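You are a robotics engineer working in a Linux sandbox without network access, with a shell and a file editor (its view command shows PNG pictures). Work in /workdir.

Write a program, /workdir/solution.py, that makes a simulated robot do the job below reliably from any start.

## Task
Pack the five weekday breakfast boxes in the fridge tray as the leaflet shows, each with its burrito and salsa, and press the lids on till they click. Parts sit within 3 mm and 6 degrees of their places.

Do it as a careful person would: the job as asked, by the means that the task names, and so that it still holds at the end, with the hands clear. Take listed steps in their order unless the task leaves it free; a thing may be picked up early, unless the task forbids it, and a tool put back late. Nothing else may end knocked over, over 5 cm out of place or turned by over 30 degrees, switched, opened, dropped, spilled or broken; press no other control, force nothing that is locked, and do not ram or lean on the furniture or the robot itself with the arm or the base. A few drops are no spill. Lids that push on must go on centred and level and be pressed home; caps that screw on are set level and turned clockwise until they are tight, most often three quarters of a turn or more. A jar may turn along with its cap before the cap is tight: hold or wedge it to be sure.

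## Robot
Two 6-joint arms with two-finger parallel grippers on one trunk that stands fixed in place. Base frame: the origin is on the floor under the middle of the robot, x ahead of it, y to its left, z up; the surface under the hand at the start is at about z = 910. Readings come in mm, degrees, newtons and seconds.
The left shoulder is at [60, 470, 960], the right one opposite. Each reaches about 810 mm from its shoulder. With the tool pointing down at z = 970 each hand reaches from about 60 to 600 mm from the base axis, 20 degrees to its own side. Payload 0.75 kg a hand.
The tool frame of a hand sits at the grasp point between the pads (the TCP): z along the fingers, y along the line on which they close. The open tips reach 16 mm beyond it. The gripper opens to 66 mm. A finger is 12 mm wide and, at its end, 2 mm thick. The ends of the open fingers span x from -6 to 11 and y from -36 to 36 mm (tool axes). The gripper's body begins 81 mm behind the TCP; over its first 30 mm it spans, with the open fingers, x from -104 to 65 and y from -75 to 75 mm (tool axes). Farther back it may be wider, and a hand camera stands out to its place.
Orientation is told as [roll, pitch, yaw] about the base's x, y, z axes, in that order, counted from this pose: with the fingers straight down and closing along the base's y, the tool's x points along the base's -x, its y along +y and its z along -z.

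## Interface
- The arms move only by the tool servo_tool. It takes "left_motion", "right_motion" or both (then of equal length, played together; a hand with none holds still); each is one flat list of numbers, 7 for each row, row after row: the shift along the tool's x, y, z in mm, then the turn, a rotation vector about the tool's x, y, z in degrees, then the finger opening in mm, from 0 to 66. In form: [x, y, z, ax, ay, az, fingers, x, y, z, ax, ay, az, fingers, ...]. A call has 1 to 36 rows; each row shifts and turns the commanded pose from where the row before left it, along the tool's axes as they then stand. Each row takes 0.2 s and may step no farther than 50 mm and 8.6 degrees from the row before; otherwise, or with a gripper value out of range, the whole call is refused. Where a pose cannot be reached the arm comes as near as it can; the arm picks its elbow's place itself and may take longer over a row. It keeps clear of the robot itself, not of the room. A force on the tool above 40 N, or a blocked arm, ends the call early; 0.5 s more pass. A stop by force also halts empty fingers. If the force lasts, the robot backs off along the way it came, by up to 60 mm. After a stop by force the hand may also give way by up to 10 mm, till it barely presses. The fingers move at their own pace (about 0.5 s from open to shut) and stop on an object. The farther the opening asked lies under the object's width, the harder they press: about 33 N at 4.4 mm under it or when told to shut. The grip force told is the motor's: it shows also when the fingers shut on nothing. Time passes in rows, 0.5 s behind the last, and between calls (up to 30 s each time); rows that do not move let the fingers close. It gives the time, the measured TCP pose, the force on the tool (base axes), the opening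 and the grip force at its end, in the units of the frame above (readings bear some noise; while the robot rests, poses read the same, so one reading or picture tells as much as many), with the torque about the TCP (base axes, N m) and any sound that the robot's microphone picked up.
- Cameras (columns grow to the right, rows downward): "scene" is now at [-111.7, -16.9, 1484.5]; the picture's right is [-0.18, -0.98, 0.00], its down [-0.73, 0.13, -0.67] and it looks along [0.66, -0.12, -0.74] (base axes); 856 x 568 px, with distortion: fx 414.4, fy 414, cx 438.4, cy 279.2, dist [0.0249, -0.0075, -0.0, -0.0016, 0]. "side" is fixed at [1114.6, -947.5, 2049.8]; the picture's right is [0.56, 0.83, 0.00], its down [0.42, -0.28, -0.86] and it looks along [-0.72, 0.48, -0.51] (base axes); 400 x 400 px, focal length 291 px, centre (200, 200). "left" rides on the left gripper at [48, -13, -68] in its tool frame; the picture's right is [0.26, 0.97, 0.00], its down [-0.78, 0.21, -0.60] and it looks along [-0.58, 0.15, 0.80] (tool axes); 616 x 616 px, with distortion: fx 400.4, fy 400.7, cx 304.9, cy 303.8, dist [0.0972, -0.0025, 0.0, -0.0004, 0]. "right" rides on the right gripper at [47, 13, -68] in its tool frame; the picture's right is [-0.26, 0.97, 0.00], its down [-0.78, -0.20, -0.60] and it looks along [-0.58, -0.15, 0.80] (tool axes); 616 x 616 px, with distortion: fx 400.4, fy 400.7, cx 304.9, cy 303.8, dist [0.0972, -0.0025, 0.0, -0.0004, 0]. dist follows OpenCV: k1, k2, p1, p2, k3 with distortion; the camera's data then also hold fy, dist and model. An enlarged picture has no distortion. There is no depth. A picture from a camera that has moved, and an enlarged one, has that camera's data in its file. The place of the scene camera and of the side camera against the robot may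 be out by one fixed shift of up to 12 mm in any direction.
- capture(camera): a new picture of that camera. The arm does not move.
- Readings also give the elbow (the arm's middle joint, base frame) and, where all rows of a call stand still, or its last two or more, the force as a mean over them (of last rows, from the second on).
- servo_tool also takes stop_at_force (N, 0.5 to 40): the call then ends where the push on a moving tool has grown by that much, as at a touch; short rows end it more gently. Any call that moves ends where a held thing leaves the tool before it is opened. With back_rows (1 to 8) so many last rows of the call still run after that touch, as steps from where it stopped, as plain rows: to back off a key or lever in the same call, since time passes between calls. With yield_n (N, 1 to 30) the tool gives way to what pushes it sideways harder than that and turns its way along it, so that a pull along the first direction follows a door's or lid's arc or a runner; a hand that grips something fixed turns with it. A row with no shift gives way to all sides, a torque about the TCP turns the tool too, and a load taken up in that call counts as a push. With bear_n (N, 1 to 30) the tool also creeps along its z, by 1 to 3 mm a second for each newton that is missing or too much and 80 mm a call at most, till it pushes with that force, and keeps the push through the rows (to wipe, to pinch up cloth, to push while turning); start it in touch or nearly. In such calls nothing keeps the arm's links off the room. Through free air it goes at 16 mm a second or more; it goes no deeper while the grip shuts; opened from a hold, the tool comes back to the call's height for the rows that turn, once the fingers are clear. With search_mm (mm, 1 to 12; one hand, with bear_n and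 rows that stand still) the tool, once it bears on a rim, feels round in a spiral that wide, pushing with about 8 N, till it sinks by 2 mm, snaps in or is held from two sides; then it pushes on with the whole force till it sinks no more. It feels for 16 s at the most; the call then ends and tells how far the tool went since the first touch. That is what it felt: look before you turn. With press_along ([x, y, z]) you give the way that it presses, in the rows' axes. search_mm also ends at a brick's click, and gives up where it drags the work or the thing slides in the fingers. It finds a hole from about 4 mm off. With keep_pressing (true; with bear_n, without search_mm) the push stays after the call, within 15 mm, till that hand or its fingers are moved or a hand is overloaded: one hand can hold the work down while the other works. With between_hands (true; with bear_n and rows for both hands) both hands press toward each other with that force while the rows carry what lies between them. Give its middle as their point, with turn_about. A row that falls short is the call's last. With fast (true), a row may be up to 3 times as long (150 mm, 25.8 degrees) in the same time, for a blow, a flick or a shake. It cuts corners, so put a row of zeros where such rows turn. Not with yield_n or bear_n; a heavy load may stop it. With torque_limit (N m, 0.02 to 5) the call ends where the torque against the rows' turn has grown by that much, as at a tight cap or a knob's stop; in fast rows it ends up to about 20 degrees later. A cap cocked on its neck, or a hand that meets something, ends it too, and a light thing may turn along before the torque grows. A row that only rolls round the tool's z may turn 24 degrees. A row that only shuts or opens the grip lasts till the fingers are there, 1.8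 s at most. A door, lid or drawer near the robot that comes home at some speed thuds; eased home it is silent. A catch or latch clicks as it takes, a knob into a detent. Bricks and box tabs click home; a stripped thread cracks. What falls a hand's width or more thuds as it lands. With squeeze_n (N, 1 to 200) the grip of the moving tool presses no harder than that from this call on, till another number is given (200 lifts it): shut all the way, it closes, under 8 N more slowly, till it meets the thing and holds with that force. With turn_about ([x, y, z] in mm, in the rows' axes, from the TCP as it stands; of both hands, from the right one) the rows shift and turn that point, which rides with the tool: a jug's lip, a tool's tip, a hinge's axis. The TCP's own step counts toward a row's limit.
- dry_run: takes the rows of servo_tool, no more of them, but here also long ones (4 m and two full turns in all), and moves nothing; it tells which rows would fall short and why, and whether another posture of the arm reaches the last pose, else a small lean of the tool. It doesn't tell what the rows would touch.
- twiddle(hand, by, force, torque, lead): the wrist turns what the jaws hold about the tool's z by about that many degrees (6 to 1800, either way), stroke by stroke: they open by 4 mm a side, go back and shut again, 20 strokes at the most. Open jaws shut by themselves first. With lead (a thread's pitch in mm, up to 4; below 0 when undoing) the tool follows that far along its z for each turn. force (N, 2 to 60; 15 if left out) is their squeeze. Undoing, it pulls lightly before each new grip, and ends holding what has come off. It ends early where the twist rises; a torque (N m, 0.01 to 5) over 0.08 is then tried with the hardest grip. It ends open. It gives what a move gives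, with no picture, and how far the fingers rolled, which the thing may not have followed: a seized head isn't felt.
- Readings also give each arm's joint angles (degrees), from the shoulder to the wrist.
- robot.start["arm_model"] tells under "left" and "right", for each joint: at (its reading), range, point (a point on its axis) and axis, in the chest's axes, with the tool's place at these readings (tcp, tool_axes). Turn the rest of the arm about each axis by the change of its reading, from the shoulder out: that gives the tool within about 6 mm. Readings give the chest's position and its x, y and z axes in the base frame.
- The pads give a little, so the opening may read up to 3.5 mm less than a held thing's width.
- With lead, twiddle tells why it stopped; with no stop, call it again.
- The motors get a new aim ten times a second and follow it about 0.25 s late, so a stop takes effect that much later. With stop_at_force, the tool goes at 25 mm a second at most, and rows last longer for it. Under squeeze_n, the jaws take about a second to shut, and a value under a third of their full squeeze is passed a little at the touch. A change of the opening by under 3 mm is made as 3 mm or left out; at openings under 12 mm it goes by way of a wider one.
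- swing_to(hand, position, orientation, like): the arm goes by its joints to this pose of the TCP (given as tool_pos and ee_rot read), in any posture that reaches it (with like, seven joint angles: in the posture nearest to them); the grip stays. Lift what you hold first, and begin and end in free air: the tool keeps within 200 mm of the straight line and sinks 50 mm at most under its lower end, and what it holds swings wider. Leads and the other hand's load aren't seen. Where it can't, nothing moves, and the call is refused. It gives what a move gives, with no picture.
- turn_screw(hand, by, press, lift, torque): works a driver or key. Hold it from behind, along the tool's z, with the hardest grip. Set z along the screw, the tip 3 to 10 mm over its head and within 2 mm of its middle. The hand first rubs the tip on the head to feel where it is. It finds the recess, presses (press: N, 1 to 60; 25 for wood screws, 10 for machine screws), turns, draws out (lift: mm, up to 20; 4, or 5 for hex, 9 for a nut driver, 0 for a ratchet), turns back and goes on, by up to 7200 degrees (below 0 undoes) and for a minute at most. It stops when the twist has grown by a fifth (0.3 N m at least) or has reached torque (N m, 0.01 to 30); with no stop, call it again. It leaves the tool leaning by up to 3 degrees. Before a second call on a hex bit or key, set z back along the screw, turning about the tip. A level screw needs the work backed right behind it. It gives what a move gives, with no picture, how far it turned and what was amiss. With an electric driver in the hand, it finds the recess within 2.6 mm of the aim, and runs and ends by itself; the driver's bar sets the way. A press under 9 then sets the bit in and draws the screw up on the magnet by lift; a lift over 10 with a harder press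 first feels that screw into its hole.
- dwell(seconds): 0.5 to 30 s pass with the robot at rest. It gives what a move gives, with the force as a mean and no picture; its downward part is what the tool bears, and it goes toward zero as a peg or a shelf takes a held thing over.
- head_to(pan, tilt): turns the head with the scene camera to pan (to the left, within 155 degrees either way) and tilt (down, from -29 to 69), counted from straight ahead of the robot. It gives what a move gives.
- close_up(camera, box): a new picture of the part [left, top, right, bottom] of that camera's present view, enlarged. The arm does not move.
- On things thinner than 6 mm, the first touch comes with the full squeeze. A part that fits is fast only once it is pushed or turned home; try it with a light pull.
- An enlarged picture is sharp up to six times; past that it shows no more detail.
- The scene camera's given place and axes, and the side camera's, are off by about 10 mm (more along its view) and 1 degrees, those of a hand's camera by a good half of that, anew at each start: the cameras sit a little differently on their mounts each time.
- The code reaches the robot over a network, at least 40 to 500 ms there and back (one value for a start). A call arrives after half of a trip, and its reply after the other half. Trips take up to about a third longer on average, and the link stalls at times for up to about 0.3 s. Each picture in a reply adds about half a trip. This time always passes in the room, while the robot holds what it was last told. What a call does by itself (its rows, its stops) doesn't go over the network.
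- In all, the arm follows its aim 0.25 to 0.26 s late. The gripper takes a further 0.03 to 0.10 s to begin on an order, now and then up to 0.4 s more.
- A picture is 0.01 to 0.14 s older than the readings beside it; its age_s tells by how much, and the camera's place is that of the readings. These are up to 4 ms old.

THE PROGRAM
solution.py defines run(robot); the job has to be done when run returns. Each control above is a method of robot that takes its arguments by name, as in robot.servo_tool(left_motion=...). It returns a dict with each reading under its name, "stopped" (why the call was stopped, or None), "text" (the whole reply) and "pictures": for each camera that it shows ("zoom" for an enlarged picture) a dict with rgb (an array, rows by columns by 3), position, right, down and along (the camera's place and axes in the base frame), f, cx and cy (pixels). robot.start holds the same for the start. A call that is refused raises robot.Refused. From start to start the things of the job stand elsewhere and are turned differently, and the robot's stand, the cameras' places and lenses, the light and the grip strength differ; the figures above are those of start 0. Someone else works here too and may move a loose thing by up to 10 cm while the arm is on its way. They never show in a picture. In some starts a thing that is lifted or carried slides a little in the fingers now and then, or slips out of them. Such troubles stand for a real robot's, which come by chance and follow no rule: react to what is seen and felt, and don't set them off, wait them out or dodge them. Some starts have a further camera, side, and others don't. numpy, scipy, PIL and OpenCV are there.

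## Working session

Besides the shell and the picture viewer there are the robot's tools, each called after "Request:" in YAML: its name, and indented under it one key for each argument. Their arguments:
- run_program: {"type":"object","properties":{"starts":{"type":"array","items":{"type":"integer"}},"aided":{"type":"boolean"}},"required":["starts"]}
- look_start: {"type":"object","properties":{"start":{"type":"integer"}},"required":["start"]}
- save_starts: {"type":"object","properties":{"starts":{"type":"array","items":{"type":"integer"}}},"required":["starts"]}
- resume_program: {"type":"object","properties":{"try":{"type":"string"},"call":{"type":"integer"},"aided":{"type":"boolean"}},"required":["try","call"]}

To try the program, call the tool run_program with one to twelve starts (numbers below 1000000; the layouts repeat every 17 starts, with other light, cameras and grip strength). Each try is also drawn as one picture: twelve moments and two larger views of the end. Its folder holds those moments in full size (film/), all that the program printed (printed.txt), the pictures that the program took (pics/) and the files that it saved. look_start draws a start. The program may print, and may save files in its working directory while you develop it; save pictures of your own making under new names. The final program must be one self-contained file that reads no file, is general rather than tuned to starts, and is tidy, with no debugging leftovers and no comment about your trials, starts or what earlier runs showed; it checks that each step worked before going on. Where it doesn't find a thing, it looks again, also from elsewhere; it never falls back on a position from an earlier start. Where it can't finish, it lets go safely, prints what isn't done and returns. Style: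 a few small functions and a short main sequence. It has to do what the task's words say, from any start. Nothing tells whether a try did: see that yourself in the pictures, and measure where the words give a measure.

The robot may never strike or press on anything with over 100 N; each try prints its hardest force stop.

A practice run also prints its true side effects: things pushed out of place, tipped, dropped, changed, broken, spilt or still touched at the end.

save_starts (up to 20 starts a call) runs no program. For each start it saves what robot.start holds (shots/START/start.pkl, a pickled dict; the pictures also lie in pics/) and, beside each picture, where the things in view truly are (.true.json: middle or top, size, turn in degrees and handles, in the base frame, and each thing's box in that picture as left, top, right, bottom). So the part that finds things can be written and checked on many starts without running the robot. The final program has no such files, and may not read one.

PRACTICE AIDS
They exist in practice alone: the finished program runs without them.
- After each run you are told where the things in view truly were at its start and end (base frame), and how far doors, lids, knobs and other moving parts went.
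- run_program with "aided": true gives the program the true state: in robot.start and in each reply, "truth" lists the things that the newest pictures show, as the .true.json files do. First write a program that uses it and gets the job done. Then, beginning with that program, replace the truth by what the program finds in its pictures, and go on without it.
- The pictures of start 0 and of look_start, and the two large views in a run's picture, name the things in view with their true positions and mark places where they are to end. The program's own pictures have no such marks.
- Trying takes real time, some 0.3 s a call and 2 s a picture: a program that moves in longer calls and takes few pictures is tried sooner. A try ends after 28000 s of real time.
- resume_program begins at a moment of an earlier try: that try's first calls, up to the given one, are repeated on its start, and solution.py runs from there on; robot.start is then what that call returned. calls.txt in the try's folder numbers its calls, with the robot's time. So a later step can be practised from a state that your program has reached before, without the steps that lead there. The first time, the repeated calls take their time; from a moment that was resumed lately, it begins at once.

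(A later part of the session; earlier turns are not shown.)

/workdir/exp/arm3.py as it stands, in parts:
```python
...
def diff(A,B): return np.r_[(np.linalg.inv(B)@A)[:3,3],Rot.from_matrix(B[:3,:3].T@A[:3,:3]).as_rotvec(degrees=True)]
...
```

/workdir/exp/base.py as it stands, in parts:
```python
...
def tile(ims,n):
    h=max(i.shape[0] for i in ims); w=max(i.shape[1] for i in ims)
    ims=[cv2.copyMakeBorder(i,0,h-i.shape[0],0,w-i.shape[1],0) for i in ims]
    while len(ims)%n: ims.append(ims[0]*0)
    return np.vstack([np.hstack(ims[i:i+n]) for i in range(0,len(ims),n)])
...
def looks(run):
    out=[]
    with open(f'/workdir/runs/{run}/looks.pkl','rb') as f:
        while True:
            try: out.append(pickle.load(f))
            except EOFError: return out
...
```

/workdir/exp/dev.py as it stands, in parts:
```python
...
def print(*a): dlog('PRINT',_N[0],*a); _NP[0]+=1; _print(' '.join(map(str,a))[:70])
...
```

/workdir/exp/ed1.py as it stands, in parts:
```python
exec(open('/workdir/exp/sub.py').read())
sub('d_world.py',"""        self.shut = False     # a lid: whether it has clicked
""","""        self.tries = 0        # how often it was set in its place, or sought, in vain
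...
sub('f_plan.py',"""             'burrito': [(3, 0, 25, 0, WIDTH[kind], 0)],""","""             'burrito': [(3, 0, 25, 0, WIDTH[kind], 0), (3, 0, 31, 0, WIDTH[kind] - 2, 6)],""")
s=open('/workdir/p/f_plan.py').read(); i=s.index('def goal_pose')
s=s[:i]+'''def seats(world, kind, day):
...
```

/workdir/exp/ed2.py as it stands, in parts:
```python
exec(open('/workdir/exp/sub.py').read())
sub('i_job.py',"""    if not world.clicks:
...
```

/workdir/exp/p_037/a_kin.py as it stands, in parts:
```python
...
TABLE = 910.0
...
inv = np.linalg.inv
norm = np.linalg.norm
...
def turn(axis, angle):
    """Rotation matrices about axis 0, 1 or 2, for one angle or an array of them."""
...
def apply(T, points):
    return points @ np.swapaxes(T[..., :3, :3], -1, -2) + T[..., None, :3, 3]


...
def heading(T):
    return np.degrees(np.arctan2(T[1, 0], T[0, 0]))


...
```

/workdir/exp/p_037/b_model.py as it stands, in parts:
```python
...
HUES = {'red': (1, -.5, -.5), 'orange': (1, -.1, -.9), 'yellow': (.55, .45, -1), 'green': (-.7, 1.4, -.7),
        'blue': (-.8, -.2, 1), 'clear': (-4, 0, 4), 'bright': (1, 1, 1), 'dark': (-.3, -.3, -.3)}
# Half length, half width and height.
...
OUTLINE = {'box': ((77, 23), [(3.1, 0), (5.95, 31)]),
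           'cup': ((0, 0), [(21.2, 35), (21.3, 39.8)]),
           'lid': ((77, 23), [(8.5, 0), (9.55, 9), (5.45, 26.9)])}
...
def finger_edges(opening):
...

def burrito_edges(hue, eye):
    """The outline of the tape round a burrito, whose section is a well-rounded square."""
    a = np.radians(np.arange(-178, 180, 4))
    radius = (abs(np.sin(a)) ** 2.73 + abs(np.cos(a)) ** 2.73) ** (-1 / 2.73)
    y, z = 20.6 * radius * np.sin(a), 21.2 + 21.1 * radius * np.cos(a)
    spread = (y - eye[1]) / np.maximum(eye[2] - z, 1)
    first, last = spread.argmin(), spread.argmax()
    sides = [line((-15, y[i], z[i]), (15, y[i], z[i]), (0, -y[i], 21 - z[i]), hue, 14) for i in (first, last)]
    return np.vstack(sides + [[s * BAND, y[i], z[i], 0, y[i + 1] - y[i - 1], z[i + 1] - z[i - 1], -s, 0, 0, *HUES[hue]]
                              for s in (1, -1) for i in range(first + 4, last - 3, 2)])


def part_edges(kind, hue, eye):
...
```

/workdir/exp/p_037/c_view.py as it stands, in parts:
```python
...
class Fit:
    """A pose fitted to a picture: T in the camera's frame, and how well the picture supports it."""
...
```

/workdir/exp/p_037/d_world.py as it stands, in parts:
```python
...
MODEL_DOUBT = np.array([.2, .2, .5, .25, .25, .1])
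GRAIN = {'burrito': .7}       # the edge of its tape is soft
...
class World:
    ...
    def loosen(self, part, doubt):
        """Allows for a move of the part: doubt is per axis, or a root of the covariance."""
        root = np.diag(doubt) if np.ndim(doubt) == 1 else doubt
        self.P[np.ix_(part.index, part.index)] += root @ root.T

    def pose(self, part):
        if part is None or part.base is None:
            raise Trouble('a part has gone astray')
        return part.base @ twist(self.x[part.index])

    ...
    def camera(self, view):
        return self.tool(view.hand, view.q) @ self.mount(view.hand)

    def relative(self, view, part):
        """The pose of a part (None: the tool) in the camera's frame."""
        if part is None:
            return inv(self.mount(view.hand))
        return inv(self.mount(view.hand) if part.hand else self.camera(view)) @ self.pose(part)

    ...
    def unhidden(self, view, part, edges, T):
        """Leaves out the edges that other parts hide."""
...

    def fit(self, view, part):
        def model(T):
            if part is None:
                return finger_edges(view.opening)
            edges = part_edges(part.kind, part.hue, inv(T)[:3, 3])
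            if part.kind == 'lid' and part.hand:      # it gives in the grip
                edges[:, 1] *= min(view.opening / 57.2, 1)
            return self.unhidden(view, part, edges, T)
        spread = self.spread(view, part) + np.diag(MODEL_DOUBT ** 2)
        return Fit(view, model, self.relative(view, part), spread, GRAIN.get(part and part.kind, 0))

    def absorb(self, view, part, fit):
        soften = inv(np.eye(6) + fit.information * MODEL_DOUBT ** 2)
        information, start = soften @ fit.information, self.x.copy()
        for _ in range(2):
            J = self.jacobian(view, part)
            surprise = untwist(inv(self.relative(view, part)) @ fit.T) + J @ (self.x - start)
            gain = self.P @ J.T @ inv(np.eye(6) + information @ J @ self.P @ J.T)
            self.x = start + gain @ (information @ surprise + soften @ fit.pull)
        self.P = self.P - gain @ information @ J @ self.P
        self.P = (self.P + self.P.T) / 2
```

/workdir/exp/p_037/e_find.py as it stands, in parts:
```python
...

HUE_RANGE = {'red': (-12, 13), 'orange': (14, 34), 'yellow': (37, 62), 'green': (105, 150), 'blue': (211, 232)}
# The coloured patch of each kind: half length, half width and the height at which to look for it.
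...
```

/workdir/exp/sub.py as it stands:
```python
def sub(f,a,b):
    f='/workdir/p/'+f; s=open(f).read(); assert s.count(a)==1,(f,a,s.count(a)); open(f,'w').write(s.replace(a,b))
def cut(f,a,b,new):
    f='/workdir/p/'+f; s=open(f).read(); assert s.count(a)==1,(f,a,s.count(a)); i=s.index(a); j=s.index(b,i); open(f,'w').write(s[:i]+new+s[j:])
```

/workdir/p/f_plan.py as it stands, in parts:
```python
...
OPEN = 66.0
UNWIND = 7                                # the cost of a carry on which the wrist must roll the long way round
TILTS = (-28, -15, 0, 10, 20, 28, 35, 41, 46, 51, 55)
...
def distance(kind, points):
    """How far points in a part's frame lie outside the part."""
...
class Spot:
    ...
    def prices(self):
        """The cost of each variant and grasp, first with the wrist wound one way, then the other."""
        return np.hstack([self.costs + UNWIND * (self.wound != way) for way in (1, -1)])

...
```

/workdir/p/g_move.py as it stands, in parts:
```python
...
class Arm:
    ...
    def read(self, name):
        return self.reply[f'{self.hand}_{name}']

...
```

```bash
cd /workdir; cat > /tmp/e.py <<'E'
exec(open('exp/sub.py').read())
sub('p/f_plan.py',"UNWIND = 7                                # the cost of a carry on which the wrist must roll the long way round",
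"UNWIND = {'box': 3.5, 'burrito': 7, 'cup': 7, 'lid': 7}     # the cost of rolling the wrist the long way round")
sub('p/f_plan.py',"self.costs + UNWIND * (self.wound != way)","self.costs + UNWIND[self.part.kind] * (self.wound != way)")
E
python3 /tmp/e.py; ./build.sh; (python3 exp/job_sim.py 0 0 1 2 3 > /tmp/a.txt &  python3 exp/job_sim.py 0 4 5 6 7 > /tmp/b.txt; wait); cat /tmp/a.txt /tmp/b.txt
```

```text
0 box:L-60/51 box:Rp56/35 box:L-15/35 box:Rp-31/41 box:Lp81/41 box:R-30/35 box:L-60/35 box:Lp-81/28 bur:R3/10 bur:R3/28 bur:R3/41 bur:L3/55 bur:L3/41 cup:R0/51 cup:R0/41 cup:R0/35 cup:R0/35 cup:R0/28 lid:R-30/28 lid:L-30/46 lid:R-60/41 lid:R-30/35 lid:R-30/28 DRAG(773,-348,136) lid:R-30/28 T=1039 clear 3 cpu 45
1 box:L-30/41 box:R-60/35 box:Lp-81/41 box:Lp-56/41 box:Lp-31/41 box:Lp-31/28 bur:R3/35 bur:R-7/46 bur:L3/55 bur:L3/35 bur:L3/28 cup:L0/35 cup:R0/51 cup:R0/41 cup:R0/35 cup:R0/35 lid:R-30/46 lid:L-30/28 lid:R-60/46 lid:L-30/20 lid:R-60/51 lid:R-30/35 DRAG(725,-530,-97) lid:R45/35 T=1039 clear 4 cpu 34
2 box:L-15/35 box:Rp-31/41 box:L-15/35 box:Rp-31/41 box:Lp-81/46 box:Lp81/35 box:L-60/35 box:Lp-81/28 bur:R3/28 bur:R3/28 bur:R3/41 bur:L-7/55 bur:L3/41 cup:R0/46 cup:R0/35 cup:R0/35 cup:R0/28 cup:R0/28 lid:R-30/28 lid:L-30/35 lid:R-30/46 lid:R-30/35 lid:R-30/28 lid:R-60/46 T=1085 clear 3 cpu 48
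3 box:L-45/41 box:Rp-31/35 box:L-45/41 box:Rp-31/35 box:Lp-81/46 box:Lp-31/35 box:L-60/35 box:Lp-81/28 bur:R3/20 bur:R3/28 bur:R3/41 bur:L-7/55 bur:L3/41 cup:R0/51 cup:R0/41 cup:R0/35 cup:R0/35 cup:R0/28 lid:R-30/28 lid:L-30/35 lid:R-45/46 lid:R-30/35 lid:R-30/28 DRAG(790,-359,-119) lid:R-30/35 T=1093 clear 4 cpu 56
4 box:L15/41 box:Rp-81/35 box:L-30/46 box:Rp-31/35 box:L60/51 CLOSE-1[4/79 [76, -29, 141] at [871, 220, 1020]] box:R-30/35 box:Lp-31/35 box:L-60/35 box:Lp-81/28 bur:L3/41 bur:L3/55 bur:R3/41 bur:R3/20 bur:R3/28 cup:R0/51 cup:R0/41 cup:R0/35 cup:R0/35 cup:R0/28 lid:R-30/28 lid:L-30/35 lid:R-45/46 lid:R-30/35 lid:R-30/28 lid:R-30/46 T=1059 clear -1 cpu 37
5 box:L-60/35 box:Rp-31/35 box:L-30/41 box:Rp-31/35 box:Lp81/46 box:Lp-81/41 box:L-45/35 box:Lp-81/28 bur:R3/28 bur:R3/35 bur:R3/46 bur:L-7/55 bur:L3/35 cup:R0/55 cup:R0/41 cup:R0/35 cup:R0/35 cup:R0/28 lid:R-30/28 lid:L-30/46 lid:R-45/51 lid:R-30/35 lid:R-30/28 DRAG(714,-443,-98) lid:R45/28 T=1094 clear 4 cpu 44
6 box:L15/35 box:Rp-81/35 box:L-30/35 box:Rp-31/41 box:L45/46 box:R-15/35 box:Lp-81/41 box:Lp-81/28 bur:R3/20 bur:R3/28 bur:R3/41 bur:L3/20 bur:L-7/55 bur:L3/41 cup:R0/51 cup:R0/35 cup:R0/35 cup:R0/28 CLOSE3[19/23 [12, -8, 60] at [524, -185, 964]] cup:R0/28 lid:R45/41 lid:L-30/35 lid:R-30/46 lid:R-30/35 lid:R-30/28 DRAG(734,-475,-99) lid:R45/20 T=1084 clear 3 cpu 43
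7 box:L15/35 box:Rp-81/35 box:L-30/35 box:Rp-31/41 box:L-60/41 box:Rp-31/41 box:L-60/35 box:Lp-81/28 bur:R3/28 bur:R3/28 bur:R3/41 bur:L-7/55 bur:L3/41 cup:R0/51 cup:R0/35 cup:R0/35 cup:R0/28 cup:R0/28 lid:R-30/28 lid:L-30/35 lid:R-30/46 lid:R-30/35 lid:R-30/41 lid:R-30/28 T=1010 clear 4 cpu 34
Traceback (most recent call last):
  File "/tmp/e.py", line 2, in <module>
    sub('p/f_plan.py',"UNWIND = 7                                # the cost of a carry on which the wrist must roll the long way round",
    ~~~^^^^^^^^^^^^^^^^^^^^^^^^^^^^^^^^^^^^^^^^^^^^^^^^^^^^^^^^^^^^^^^^^^^^^^^^^^^^^^^^^^^^^^^^^^^^^^^^^^^^^^^^^^^^^^^^^^^^^^^^^^^^^^^^^
    "UNWIND = {'box': 3.5, 'burrito': 7, 'cup': 7, 'lid': 7}     # the cost of rolling the wrist the long way round")
    ^^^^^^^^^^^^^^^^^^^^^^^^^^^^^^^^^^^^^^^^^^^^^^^^^^^^^^^^^^^^^^^^^^^^^^^^^^^^^^^^^^^^^^^^^^^^^^^^^^^^^^^^^^^^^^^^^
  File "<string>", line 2, in sub
FileNotFoundError: [Errno 2] No such file or directory: '/workdir/p/p/f_plan.py'
```

```bash
cd /workdir; for s in 68 69 70 71 72 74; do ls -d runs/034_start$s 2>/dev/null && grep '^PICK' runs/034_start$s/log.txt | grep box | awk '{printf "%s:%s ", $3,$6}'; echo; done; cat exp/after.py; cat exp/forced.py
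```

```text
runs/034_start69
blue:L-30/41 blue:R-30/41 green:Lp-81/41 green:Lp-81/35 orange:Lp-31/35 yellow:Lp-56/41 orange:Lp-31/41 orange:L-15/35 red:L0/28 yellow:L-60/35 yellow:L-60/28 
runs/034_start70
blue:L-45/41 blue:R-45/41 green:L45/35 green:R-45/35 orange:Lp81/35 orange:L-60/35 red:L-15/35 yellow:Lp-81/41 
runs/034_start71
blue:L15/41 blue:R-30/41 green:L15/41 green:R-45/35 orange:Lp-31/35 yellow:Lp-81/51 orange:L-60/35 red:L-15/35 
runs/034_start72
blue:L15/41 blue:R-45/41 blue:R0/28 green:L45/35 green:R-45/35 orange:Lp81/35 orange:L-60/35 red:L-15/35 red:L-15/35 yellow:L30/41 yellow:Lp-81/41 
runs/034_start74
blue:L15/41 blue:R-45/35 green:L30/35 green:R-45/35 yellow:L45/46 yellow:R-30/35 orange:Lp-81/41 red:L-15/35 
# first looks after given calls: RUN:n[:k]
exec(open('/workdir/exp/base.py').read())
ims=[]
for a in sys.argv[1:]:
    r,n,k=(a.split(':')+['0'])[:3]; L=looks('037_start'+r); log=open(f'/workdir/runs/037_start{r}/log.txt').read().split('\n')
    i=next(i for i,l in enumerate(log) if l.startswith('PICK '+n+' ')); i=next(j for j in range(i,len(log)) if log[j].startswith('RECOVER'))
    ns=[int(l.split()[1]) for l in log[i:] if l.startswith('  look')]
    d=next(d for d in L if d['n']==ns[int(k)]); im=cv2.imdecode(d['pic']['rgb'],1); cv2.putText(im,f"{r}:{d['n']}",(5,25),0,.8,(255,255,0),2); ims.append(small(im,480))
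save('a',tile(ims,3))
import glob,re,sys
for f in sorted(glob.glob(f'runs/{sys.argv[1]}_*/log.txt')):
    L=open(f).read().split('\n'); print(f[5:-8])
    for i,l in enumerate(L):
        if l.startswith('   !') and 'left the tool' in l:
            pk=max(k for k in range(i) if L[k].startswith('PICK')); nxt=[]
            for m in L[i:i+60]:
                nxt+=re.findall(r'\+(\w+ \w+\([-\d,]+\))',m)
                if m.startswith('SEEK'): nxt.append('seek')
                if m.startswith('   fell') and len(m)>12: nxt.append(re.sub(r"'[\w\- ]+', |\.0",'',m[8:]))
                if m.startswith('PICK'): break
            g=re.search(r'FORCED row (\d+) of (\d+) left the tool (.*)',l)
            print('  ',L[pk].split()[1],L[pk].split()[-1],(g.group(1)+'/'+g.group(2)+' '+re.sub(r'\.\d*','',g.group(3))) if g else 'REAL '+' '.join(L[pk].split()[2:4]),' '.join(nxt[:5]))
```

```bash
cd /workdir; cat > /tmp/e.py <<'E'
exec(open('exp/sub.py').read())
sub('f_plan.py',"UNWIND = 7                                # the cost of a carry on which the wrist must roll the long way round",
"UNWIND = {'box': 2.5, 'burrito': 7, 'cup': 7, 'lid': 7}     # the cost of rolling the wrist the long way round")
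sub('f_plan.py',"self.costs + UNWIND * (self.wound != way)","self.costs + UNWIND[self.part.kind] * (self.wound != way)")
E
python3 /tmp/e.py; ./build.sh; (python3 exp/job_sim.py 0 2 3 6 > /tmp/a.txt &  python3 exp/route_stat.py 0 0 4 5 7 > /tmp/b.txt; wait); cat /tmp/a.txt /tmp/b.txt
```

```text
2 box:L-15/35 box:Rp-31/41 box:L30/35 box:R-45/35 box:Lp-81/46 box:Lp81/35 box:L-60/35 box:L-15/35 bur:R3/28 bur:R3/28 bur:R3/41 bur:L-7/55 bur:L3/41 cup:R0/46 cup:R0/35 cup:R0/35 cup:R0/28 cup:R0/28 lid:R-30/28 lid:L-30/35 lid:R-30/46 lid:R-30/35 lid:R-30/28 lid:R-60/46 T=1069 clear 3 cpu 38
3 box:L0/41 box:R-30/41 box:L15/41 box:R-45/35 box:Lp-81/46 box:Lp-31/35 box:L-60/35 box:L-15/35 bur:R3/20 bur:R3/28 bur:R3/41 bur:L-7/55 bur:L3/41 cup:R0/51 cup:R0/41 cup:R0/35 cup:R0/35 cup:R0/28 lid:R-30/28 lid:L-30/35 lid:R-45/46 lid:R-30/35 lid:R-30/28 DRAG(790,-359,-119) lid:R-30/35 T=1089 clear 4 cpu 41
6 box:L30/41 box:R-30/35 box:L45/35 box:R-30/35 box:L45/46 box:R-15/35 box:Lp-81/41 box:L-15/35 bur:R3/20 bur:R3/28 bur:R3/41 bur:L3/20 bur:L-7/55 bur:L3/41 cup:R0/51 cup:R0/35 cup:R0/35 cup:R0/28 CLOSE3[19/23 [12, -8, 60] at [524, -185, 964]] cup:R0/28 lid:R45/41 lid:L-30/35 lid:R-30/46 lid:R-30/35 lid:R-30/28 DRAG(734,-475,-99) lid:R45/20 T=1122 clear 3 cpu 41
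0 [] T=1080 clear 3 cpu 40
4 ['CLOSE-1[4/79 [76, -29, 141] at [871, 220, 1020]]'] T=1101 clear -1 cpu 46
5 [] T=1084 clear 4 cpu 41
7 [] T=1033 clear 4 cpu 54
box 33 rows 48 over 0.24 xmin [218. 284. 292. 293.] zmax [1079. 1080. 1080.] tilt [72. 75. 86.] dq [11. 11. 11.] step 34 q5 32 r 250
burrito 20 rows 23 over 0.53 xmin [339. 341. 350. 350.] zmax [1013. 1014. 1017.] tilt [6. 6. 6.] dq [10. 11. 12.] step 38 q5 40 r 299
cup 20 rows 23 over 0.38 xmin [290. 305. 313. 322.] zmax [1000. 1000. 1000.] tilt [ 9. 10. 12.] dq [10. 11. 11.] step 45 q5 31 r 234
lid 24 rows 31 over 0.38 xmin [340. 350. 351. 351.] zmax [1024. 1033. 1079.] tilt [10. 11. 59.] dq [10. 11. 13.] step 58 q5 22 r 239
```

View /workdir/v/a.png

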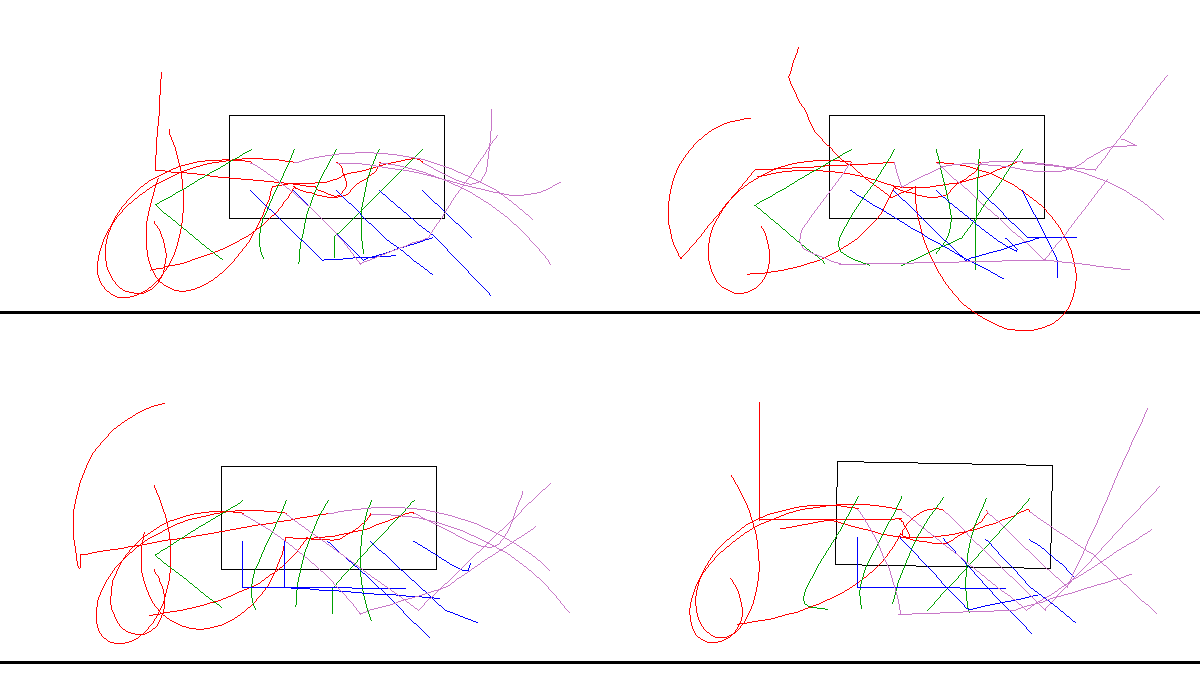

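```bash
cd /workdir; python3 exp/forced.py 037 | cut -c1-190; cat exp/base.py; cat exp/force_drop.py
```

```text
037_start102
   71 L-30/46 25/46 blue box [ 529   84 1052] blue box(557,101,910,0)
   120 R-30/35 19/66 blue box [ 303  -60 1016] seek green burrito(366,76,910,-4) green burrito(366,76,910,-4) seek green burrito(367,76,910,-4)
   604 L-30/28 4/61 green box [ 343  305 1015] green box(356,304,910,-96)
   649 L-30/20 REAL green box green box(352,301,910,-85)
   914 L-30/46 18/47 green box [ 360  229 1073] [([391, 251, 948], 106, 16)] seek red box(457,298,910,-84) green box(398,253,931,-163)
   1382 Lp81/35 6/18 yellow box [ 752  281 1008] yellow box(742,282,910,113)
037_start103
   293 L3/28 12/19 red burrito [576 200 975] seek seek
   510 R0/41 11/20 green cup [494  28 999] [([495, -15, 961], -47, 44)] seek green cup(492,-5,931,-0)
037_start105
   47 L15/41 7/47 blue box [ 538  287 1020] blue box(550,294,910,-113)
   67 L30/41 9/49 blue box [ 480  331 1016] blue box(507,323,911,-103)
   110 R-45/41 17/55 blue box [ 513  -39 1068] blue box(534,-31,925,138)
   294 L-15/35 27/61 red box [ 349   385 1014] red box(315,360,910,144)
   506 R0/35 19/23 green cup [498 -76 964] green cup(501,-70,910,0)
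   525 R0/41 6/20 green cup [518 -74 997] green cup(500,-77,918,0)
   567 R0/35 8/20 green cup [ 460 -207  998] [([355, -196, 930], 151, 83)] seek seek
   813 L-30/35 36/60 clear lid [ 448  264 1018 ] clear lid(373,288,910,86)
   867 R60/46 52/57 clear lid [348 -37 952] clear lid(349,-40,910,94)
   1189 R3/46 4/15 red burrito [ 580  -75 1003] red burrito(576,-79,933,0)
037_start106
   49 L30/46 11/24 blue box [ 518    9 1016 ] [([554, 167, 937], -4, 8)] seek blue box(559,177,910,86)
   160 L45/35 27/46 green box [ 381   22 1015] seek seek
   489 L3/41 10/19 red burrito [ 582   91 1007] [([563, 94, 953], -83, 72)] seek seek
   899 L3/35 REAL red burrito red burrito(641,91,945,-1)
   953 R3/41 9/18 red burrito [ 581  -79 1006] [([564, -78, 953], -88, 71)] red burrito(559,-84,928,0) seek seek
   1200 R0/35 7/26 green cup [ 450 -228  997] green cup(420,-247,910,-0)
037_start107
   99 L15/35 8/44 green box [ 328   292  1020] green box(341,293,910,-82)
   142 R-30/35 24/61 green box [ 259 -271 1017] seek seek
   383 L-45/35 11/61 orange box [ 511  257 1014 ] seek orange box(597,260,910,-102)
   474 R3/28 5/20 red burrito [ 432 -110  1008 ] red burrito(354,-68,910,20)
   539 L-7/55 12/19 green burrito [577  23 973] green burrito(579,25,918,-2)
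   681 R0/28 4/15 red cup [ 482 -276  996] red cup(479,-328,910,0)
   745 L-30/35 37/60 clear lid [ 464  263 1018] seek clear lid(391,303,910,74)
   837 R-30/35 15/27 clear lid [ 559 -131 1017 ] seek seek
   1083 R-30/35 12/53 clear lid [ 604  -428 1041] clear lid(610,-451,909,68)
037_start108
   176 R-30/35 48/61 yellow box [ 559  -89 1017] [([564, -51, 941], 81, 180)] seek seek
   666 L-15/35 49/62 red box [ 558   99 1016 ] red box(562,130,924,9)
   688 L-30/35 5/16 red box [ 559   92 1016] red box(564,126,924,8)
   760 Lp-81/41 27/61 orange box [ 584   53 1022] [([641, 184, 946], 178, 15)] seek orange box(642,188,930,-91)
   802 L-60/35 45/52 orange box [558   1 973] [([593, -58, 941], 89, 180)] orange box(556,8,921,0)
   853 R3/20 4/20 red burrito [ 420  -99  1007] red burrito(369,-38,910,6)
   1026 R0/41 13/20 red cup [502   6 973] red cup(505,12,918,0)
   1095 R0/28 10/15 red cup [ 502 -252  964] red cup(500,-247,910,0)
   1190 R-45/51 9/46 clear lid [ 613  -361 1035] clear lid(630,-392,910,85)
   1334 R0/28 46/60 red cup [ 495 -240  998 ] [([370, -199, 930], -177, 180)] seek seek
037_start110
   44 L15/41 6/46 blue box [ 550  412 1021] blue box(556,420,910,-99)
   63 L45/41 32/46 blue box [ 517    2 1032] blue box(512,41,925,92)
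   265 L0/28 31/62 red box [ 439  443 1015] red box(398,449,910,115)
   374 L3/51 14/21 red burrito [592  33 986] red burrito(592,34,919,2)
   442 L3/28 47/60 red burrito [ 594  217 1007] seek red burrito(571,420,910,5)
   509 L0/41 11/22 red cup [511 186 996 ] [([488, 79, 961], -80, 44)] seek red cup(493,58,951,0)
037_start111
   73 R-30/41 26/55 blue box [ 566 -182  1079] seek blue box(605,-105,911,52)
   343 R3/20 11/21 red burrito [ 596 -256 1007] [([576, -177, 953], -82, 72)] red burrito(573,-181,939,9)
   397 L3/28 9/16 green burrito [351  39  963] green burrito(350,-33,910,-1)
   528 R0/51 9/22 red cup [480  20 997] red cup(439,-62,910,0)
   620 R0/28 6/20 green cup [ 410 -258  999] green cup(341,-318,910,-0)
   660 R0/28 3/16 red cup [ 435 -332   998 ] red cup(431,-347,910,-0)
   758 R-60/46 26/46 clear lid [ 575  -187 1057 ] seek seek
   985 R-30/35 5/72 clear lid [ 593 -573 1018] clear lid(593,-578,910,24) seek seek
   1191 R-30/35 25/72 clear lid [ 369 -352 1017] clear lid(419,-361,909,113)
   1551 R3/35 8/15 red burrito [ 597 -258  972] red burrito(593,-258,935,-1)
   1579 R3/28 REAL red burrito red burrito(595,-258,935,-1)
   1595 R3/35 REAL red burrito red burrito(594,-258,936,-1)
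   1612 R3/41 REAL red burrito red burrito(594,-259,936,-1)
   1630 R3/20 REAL red burrito red burrito(595,-259,936,-0)
   1648 R3/46 REAL red burrito red burrito(592,-260,935,-0)
   1666 R-7/28 REAL red burrito red burrito(594,-260,935,0)
037_start114
   42 L30/41 25/45 blue box [ 500   58 1044] blue box(497,155,911,34)
   397 R0/41 16/23 green cup [503  32 973] green cup(504,38,918,0)
   437 R0/35 36/63 green cup [ 480 -302  996] [([436, -394, 958], 155, 83)] seek seek
   634 R0/35 3/14 red cup [ 483 -175  997] red cup(451,-240,910,-0)
   704 L-30/28 13/61 clear lid [ 283   57 1017] clear lid(322,39,910,69)
   857 R-60/46 27/44 clear lid [ 583  -97 1039] seek clear lid(453,-221,914,125)
   1746 R-30/46 53/60 clear lid [ 557  -54 1002] 
037_start115
   162 Lp-81/35 45/64 orange box [ 577   499 1018] orange box(557,519,910,-3)
   339 L0/41 6/25 red cup [457 -31 996] red cup(417,-123,910,-0)
   361 L0/46 16/24 red cup [495 232 990 ] [([494, 229, 939], 0, 83)] seek seek
   602 L0/46 12/26 red cup [500 154 999] [([501, 232, 939], 7, 83)] seek red cup(481,4,939,0)
   1644 L0/28 17/24 red cup [498 233 973] [([500, 231, 939], 5, 83), ([487, 186, 960], 41, 47)] seek seek
037_start117
   99 L30/35 9/44 green box [ 301  295 1021] green box(317,298,910,-83)
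   119 L45/35 23/44 green box [ 338    47 1017 ] seek seek
   312 Lp81/35 12/23 orange box [ 522  439 1017] orange box(566,391,910,-79)
   411 L-15/35 51/60 red box [ 561   93 1007] red box(561,93,911,1)
   432 L-30/35 8/17 red box [ 560   94  1008] red box(561,94,911,1)
   452 L0/35 12/17 red box [562  95 960 ] red box(562,94,911,1)
   538 L3/28 19/23 green burrito [442 357 954] green burrito(472,341,910,60)
   609 L3/41 REAL red burrito seek seek
   831 R0/35 REAL green cup green cup(407,-272,910,-0)
   868 R0/28 11/17 red cup [ 508  -248  964] red cup(512,-244,910,0)
   888 R0/35 45/64 red cup [ 461 -201  997 ] red cup(433,-176,910,-0)
   909 R0/20 5/19 red cup [ 477  -213  997] seek red burrito(399,-49,912,161) seek
   1195 L-7/41 35/55 red burrito [ 531  219 1003] 
037_start118
   164 Lp-81/46 5/33 yellow box [ 453  419 1014] seek yellow box(467,470,910,-34)
   324 L-7/55 4/19 green burrito [ 397   54 1006] green burrito(347,10,910,-1)
   364 L3/41 5/18 red burrito [ 468  114 1006] red burrito(386,80,910,10)
   405 R0/51 5/22 red cup [ 422 -139  998 ] red cup(401,-203,910,-0)
   488 R0/28 4/19 green cup [ 349 -243  998] green cup(313,-269,910,-0)
   546 R-30/28 10/30 clear lid [ 486 -182 1015] seek clear lid(518,-306,943,94)
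   610 R-30/35 18/26 clear lid [312   2  980] clear lid(293,5,910,91)
   775 R45/51 6/23 clear lid [ 633 -398 1016] clear lid(710,-429,910,115) clear lid(640,-466,909,127)
import glob,pickle,time,sys,json
for f in sorted(glob.glob('/workdir/p/[a-y]_*.py')): exec(compile(open(f).read(),f,'exec'))
np.set_printoptions(precision=2,suppress=True,linewidth=200)
def save(name,im): cv2.imwrite('/workdir/v/'+name+'.png',np.ascontiguousarray(im[:,:,::-1]))
def tile(ims,n):
    h=max(i.shape[0] for i in ims); w=max(i.shape[1] for i in ims)
    ims=[cv2.copyMakeBorder(i,0,h-i.shape[0],0,w-i.shape[1],0) for i in ims]
    while len(ims)%n: ims.append(ims[0]*0)
    return np.vstack([np.hstack(ims[i:i+n]) for i in range(0,len(ims),n)])
def small(im,s): return cv2.resize(im,(s,s),interpolation=cv2.INTER_AREA)
def dots(im,uv,col,r=1.3):
    for u in uv:
        if abs(u).max()<2000: cv2.circle(im,(int(round(u[0]*8)),int(round(u[1]*8))),int(r*8),col,-1,cv2.LINE_AA,3)
def drawfit(im,view,fit,r=1.3):
    if not hasattr(fit,'good'): return
    uv=view.project(apply(fit.T,fit.edges[:,:3])); dots(im,uv[fit.good],(0,255,255),r); dots(im,uv[~fit.good],(255,0,255),r)
def views007(st):
    L=pickle.load(open(f'/workdir/runs/007_start{st}/log.pkl','rb'))
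    return [View(d['pic'],d['r'],d['hand']) for d in L],L

def looks(run):
    out=[]
    with open(f'/workdir/runs/{run}/looks.pkl','rb') as f:
        while True:
            try: out.append(pickle.load(f))
            except EOFError: return out
def restore(s):
    W=World(); W.x=s['x'].copy(); W.P=s['P'].astype(float); W.last_q=dict(s['last_q']); W.leaflet=s['leaflet']
    for p,(b,h,d,*_) in zip(W.parts,s["parts"]): p.base,p.hand,p.day=b,h,d
    return W
def mkview(d):
    pic=dict(d['pic']); pic['rgb']=cv2.imdecode(pic['rgb'],1); return View(pic,d['reply'],d['hand'])
def replay(run,ns,parts=None,n=3,name='a',size=616):
    L=[d for d in looks(run) if d['n'] in ns]; ims=[]
    for d in L:
        W=restore(d['world']); v=mkview(d); im=cv2.imdecode(d['pic']['rgb'],1); W.arrive(v); v.hide_fingers(W.relative(v,None))
        for p in W.known():
            if p.hand not in (None,v.hand) or (parts and p.kind not in parts): continue
            uv=v.project(apply(W.relative(v,p),corners(p.kind)))
            if (uv.max(0)<0).any() or (uv.min(0)>616).any(): continue
            try: f=W.fit(v,p)
            except Exception as e: print(d['n'],p,'ERR'); continue
            drawfit(im,v,f,2)
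            if f.seen>=10: print(d['n'],p,p.hand,'%.2f/%d'%(f.match,f.seen),untwist(inv(W.relative(v,p))@f.T))
        cv2.putText(im,str(d['n']),(5,25),0,.8,(255,255,0),2); ims.append(small(im,size))
    save(name,tile(ims,n))
def timeline(run,f=lambda t:True):
    last={}
    for d in looks(run):
        out=[]
        for t in d['truth'] or []:
            c=np.array(t['centre']); k=t['name'].split()[-1][:3]
            if not f(t): continue
            near=[(norm(c-v),kk) for kk,v in last.items() if kk[0]==k]
            dist,key=min(near) if near else (1e9,None)
            if dist>20: last[(k,len(last))]=c
            elif dist>0: out.append(f'{k}{c.astype(int).tolist()}{(c-last[key]).astype(int).tolist()}'); last[key]=c
        if out: print(d['n'],*out)

# practice only: lets go of the load at a random point of a carry
MAXTROUBLE=30; MAXT=4200
_rng=[None]; _dropnow=[False]; PDROP={'box':.22,'burrito':.25,'cup':.4,'lid':.25}
_place3=place
def place(arm,part,grasp,target,tool):
    if _rng[0] is None: _rng[0]=np.random.default_rng(int(abs(arm.robot.start['right_tool_pos'][1])*10+arm.robot.start['left_tool_pos'][0]*100))
    _dropnow[0]=_rng[0].random()<PDROP[part.kind]
    return _place3(arm,part,grasp,target,tool)
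_send3=Arm.send
def _dsend3(self,c,**k):
    if _dropnow[0] and self.load() and len(c)>8:
        _dropnow[0]=False; n=int(_rng[0].integers(3,len(c)-3)); part=self.load()
        if self.sent is None: return _send3(self,c,**k)
        rows=[]
        for i,q in enumerate(c[:n+3]):
            T=forward(self.hand,q); step=untwist(inv(self.sent)@T)
            count=int(max(norm(step[:3])/48,norm(step[3:])/8.3))+1
            way=[self.sent]+[between(self.sent,T,j/count) for j in range(1,count+1)]
            rows+=[[*untwist(inv(A)@B),self.opening if i<n else min(self.read('opening')+(9 if self.read('opening')>10 else 14),66)] for A,B in zip(way,way[1:])]
            self.sent=T
        for chunk in ([rows] if len(rows)<=36 else [rows[:-20][:36],rows[:-20][36:],rows[-20:]]):
            if len(chunk): self.call('servo_tool',**{self.hand+'_motion':np.ravel(chunk).tolist()})
        dlog('   ! FORCED row',n,'of',len(c),'left the tool',part,(self.pose()@self.world.pose(part))[:3,3])
        self.send([None]*2); self.sent=None
        dlog('   fell',[(t['name'],t['centre'],t['yaw'],t['tilt']) for t in self.robot.capture(camera='scene').get('truth') or [] if part.kind in t['name'] and norm(np.subtract(t['centre'][:2],self.pose()[:2,3]))<130 and (t['tilt'] not in (0,90) or part.kind!='burrito' and t['tilt'])])
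        raise Trouble('forced drop')
    return _send3(self,c,**k)
Arm.send=_dsend3
```

```bash
cd /workdir; python3 exp/after.py 107:837:0 107:837:1 107:837:2 111:758:0 111:758:1 111:758:2
```

```text
(no output)
```

View /workdir/v/a.png

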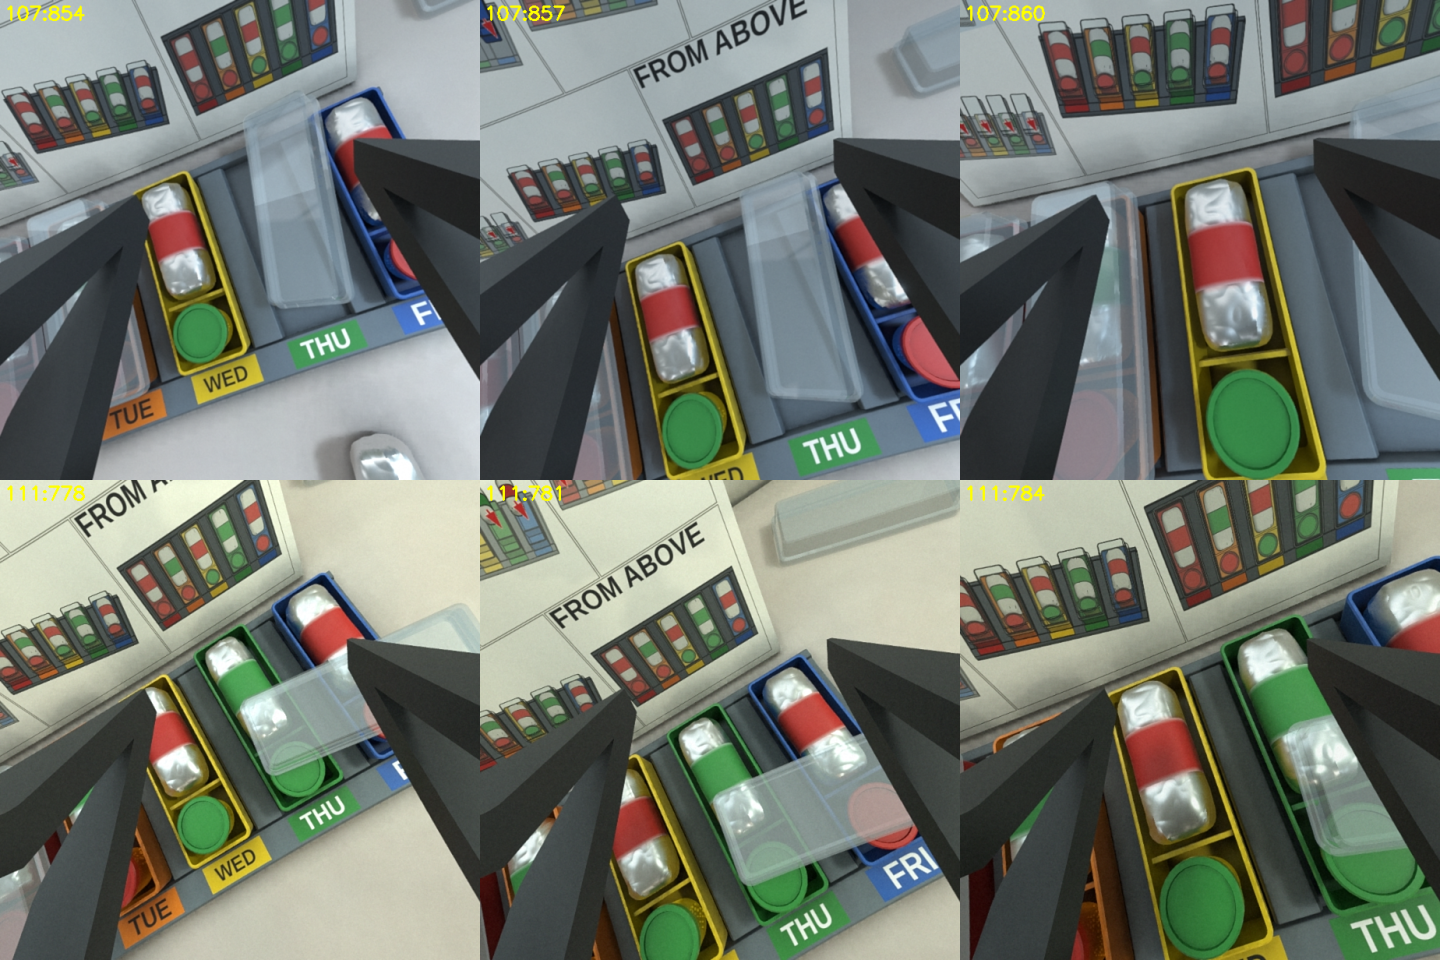

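```bash
cd /workdir; python3 exp/after.py 103:510:1 105:567:1 115:361:1 110:509:1 117:609:0 106:489:0
```

```text
(no output)
```

View /workdir/v/a.png

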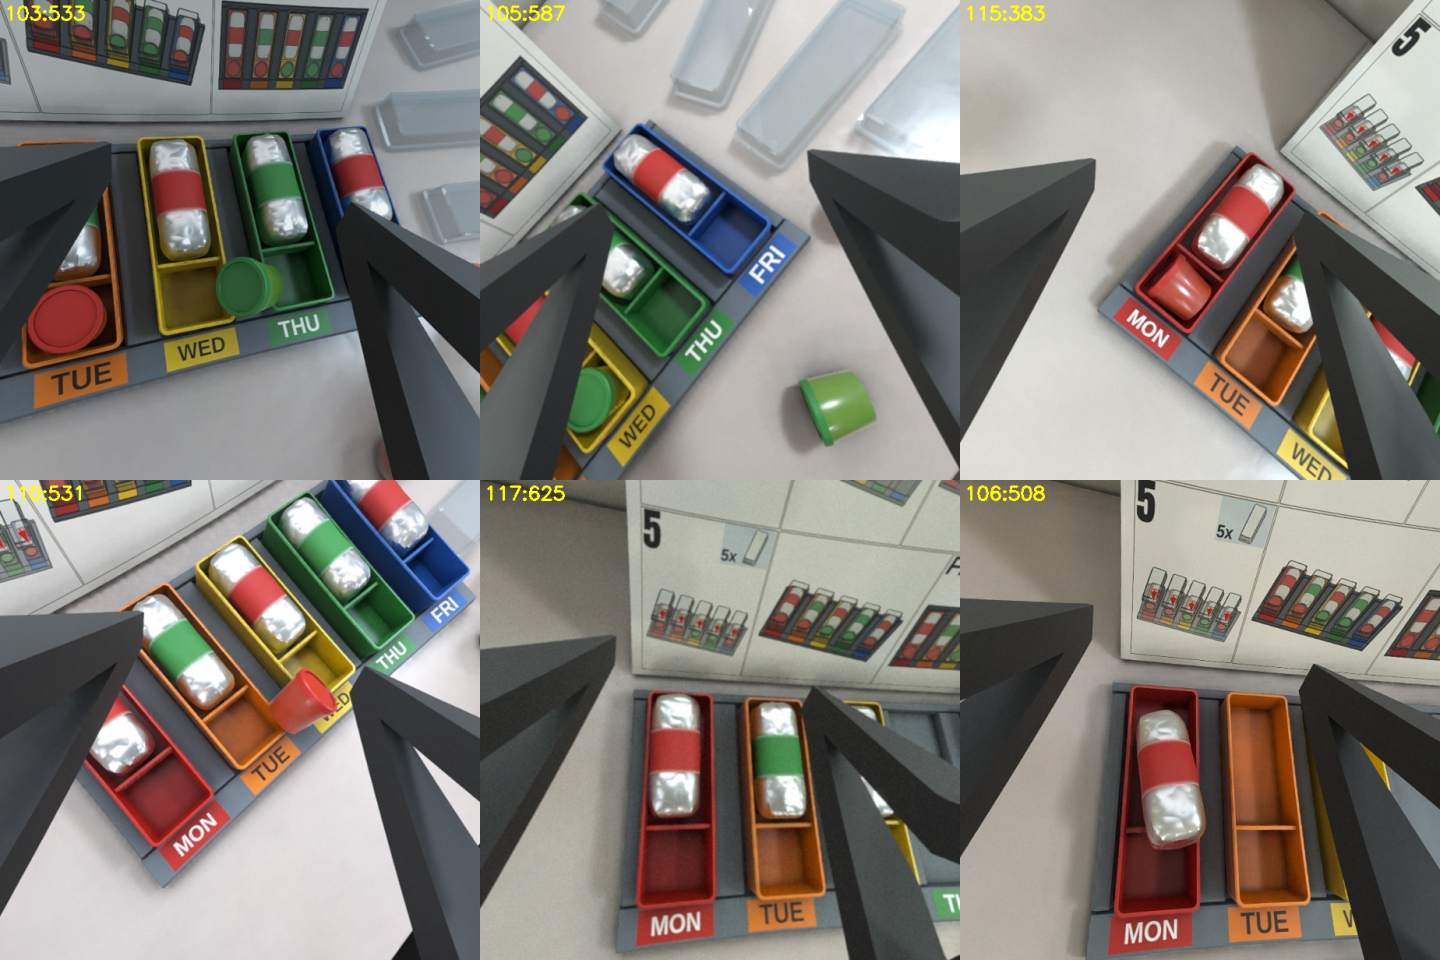

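```bash
cd /workdir; cp -r p exp/p_038pre; cat exp/sub.py; cat > /tmp/e.py <<'E'
exec(open('exp/sub.py').read())
sub('b_model.py',"'clear': (-4, 0, 4), 'bright'","'clear': (-4, 0, 4), 'milky': (0, 1.3, 1.7), 'bright'")
sub('b_model.py',"def burrito_edges(hue, eye):",'''def tipped_edges(hue, eye):
    """The silhouette of a whole cup, from whichever side it is seen."""
    circle, middle = turn(2, np.arange(0, 360, 7.5))[:, :, 0], np.array([0, 0, 20])
    points = np.vstack([radius * circle + [0, 0, z] for radius, z in [(17, 0), *OUTLINE['cup'][1]]])
    rays = (points - eye) @ np.linalg.svd([middle - eye])[2].T
    flat = rays[:, 1:] / rays[:, :1]
    hull = cv2.convexHull(flat.astype(np.float32), returnPoints=False).ravel()
    hull = np.r_[hull, hull[0]]
    way = np.r_[0, norm(np.diff(flat[hull], axis=0), axis=1).cumsum()]
    ring = np.array([np.interp(np.arange(48) / 48 * way[-1], way, values) for values in points[hull].T]).T
    return np.c_[ring, np.roll(ring, 1, 0) - np.roll(ring, -1, 0), middle - ring, np.tile(HUES[hue], (48, 1))]


def burrito_edges(hue, eye):''')
sub('d_world.py','''        """Allows for a move of the part: doubt is per axis, or a root of the covariance."""
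        root = np.diag(doubt) if np.ndim(doubt) == 1 else doubt
        self.P[np.ix_(part.index, part.index)] += root @ root.T
''','''        """Allows for a move of the part: doubt is per level axis, or a root of the covariance."""
        if np.ndim(doubt) == 1:
            doubt = np.kron(np.eye(2), self.pose(part)[:3, :3].T @ turn(2, heading(self.pose(part)))) * doubt
        self.P[np.ix_(part.index, part.index)] += doubt @ doubt.T
''')
cut('d_world.py',"    def fit(self, view, part):","    def absorb(",'''    def edges(self, view, part, T):
        """The edges that this camera would see of a part (None: the fingers) at the pose T in its frame."""
        if part is None:
            return finger_edges(view.opening)
        eye, here = inv(T)[:3, 3], self.camera(view) @ T
        tipped = part.kind == 'cup' and not part.hand and here[2, 2] < .9
        edges = tipped_edges(part.hue, eye) if tipped else part_edges(part.kind, part.hue, eye)
        if part.kind == 'lid' and part.hand:                  # it gives in the grip
            edges[:, 1] *= min(view.opening / 57.2, 1)
        elif part.kind == 'lid' and here[2, 3] > TABLE + 10:  # it brightens what is on the tray
            eye, *points = apply(inv(self.pose(self.tray)) @ here, np.vstack([eye, edges[:, :3]]))
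            behind = eye + (points - eye) * (eye[2] - 20) / (eye - points)[:, 2:]
            edges[distance('tray', behind * [1, 1, 0]) < 0, 9:] = HUES['milky']
        return self.unhidden(view, part, edges, T)

    def fit(self, view, part):
        spread = self.spread(view, part) + np.diag(MODEL_DOUBT ** 2)
        return Fit(view, lambda T: self.edges(view, part, T), self.relative(view, part), spread,
                   GRAIN.get(part and part.kind, 0))

''')
sub('e_find.py',"'green': (105, 150)","'green': (80, 150)")
E
python3 /tmp/e.py; grep -n "def absorb" -B3 -A3 p/d_world.py; python3 - <<'E'
exec(open('/workdir/exp/base.py').read())
for r,n in (('103',533),('105',587),('110',531),('106',508),('114',460),('111',778)):
    L=looks('037_start'+r); d=min(L,key=lambda d:abs(d['n']-n))
    print(r,d['n'],[(t['name'],t['centre'],t['yaw'],t['tilt']) for t in d['truth'] if t['tilt'] not in (0,90)][:3]); 
print(d['truth'][0])
E
```

```text
def sub(f,a,b):
    f='/workdir/p/'+f; s=open(f).read(); assert s.count(a)==1,(f,a,s.count(a)); open(f,'w').write(s.replace(a,b))
def cut(f,a,b,new):
    f='/workdir/p/'+f; s=open(f).read(); assert s.count(a)==1,(f,a,s.count(a)); i=s.index(a); j=s.index(b,i); open(f,'w').write(s[:i]+new+s[j:])
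163-        return Fit(view, lambda T: self.edges(view, part, T), self.relative(view, part), spread,
164-                   GRAIN.get(part and part.kind, 0))
165-
166:    def absorb(self, view, part, fit):
167-        soften = inv(np.eye(6) + fit.information * MODEL_DOUBT ** 2)
168-        information, start = soften @ fit.information, self.x.copy()
169-        for _ in range(2):
103 533 [('salsa cup', [495.0, -15.0, 961.0], -47.0, 44)]
105 587 [('salsa cup', [355.0, -196.0, 930.0], 151.0, 83)]
110 531 [('salsa cup', [488.0, 79.0, 961.0], -80.0, 44)]
106 508 [('red-taped burrito', [563.0, 94.0, 953.0], -83.0, 72)]
114 460 [('salsa cup', [436.0, -394.0, 958.0], 155.0, 83)]
111 778 []
{'name': 'fridge tray', 'centre': [558.0, -86.0, 918.0], 'size': [430.0, 207.0, 15.0], 'yaw': -90.0, 'tilt': 0, 'foot_top_z': [910.0, 925.0]}
```

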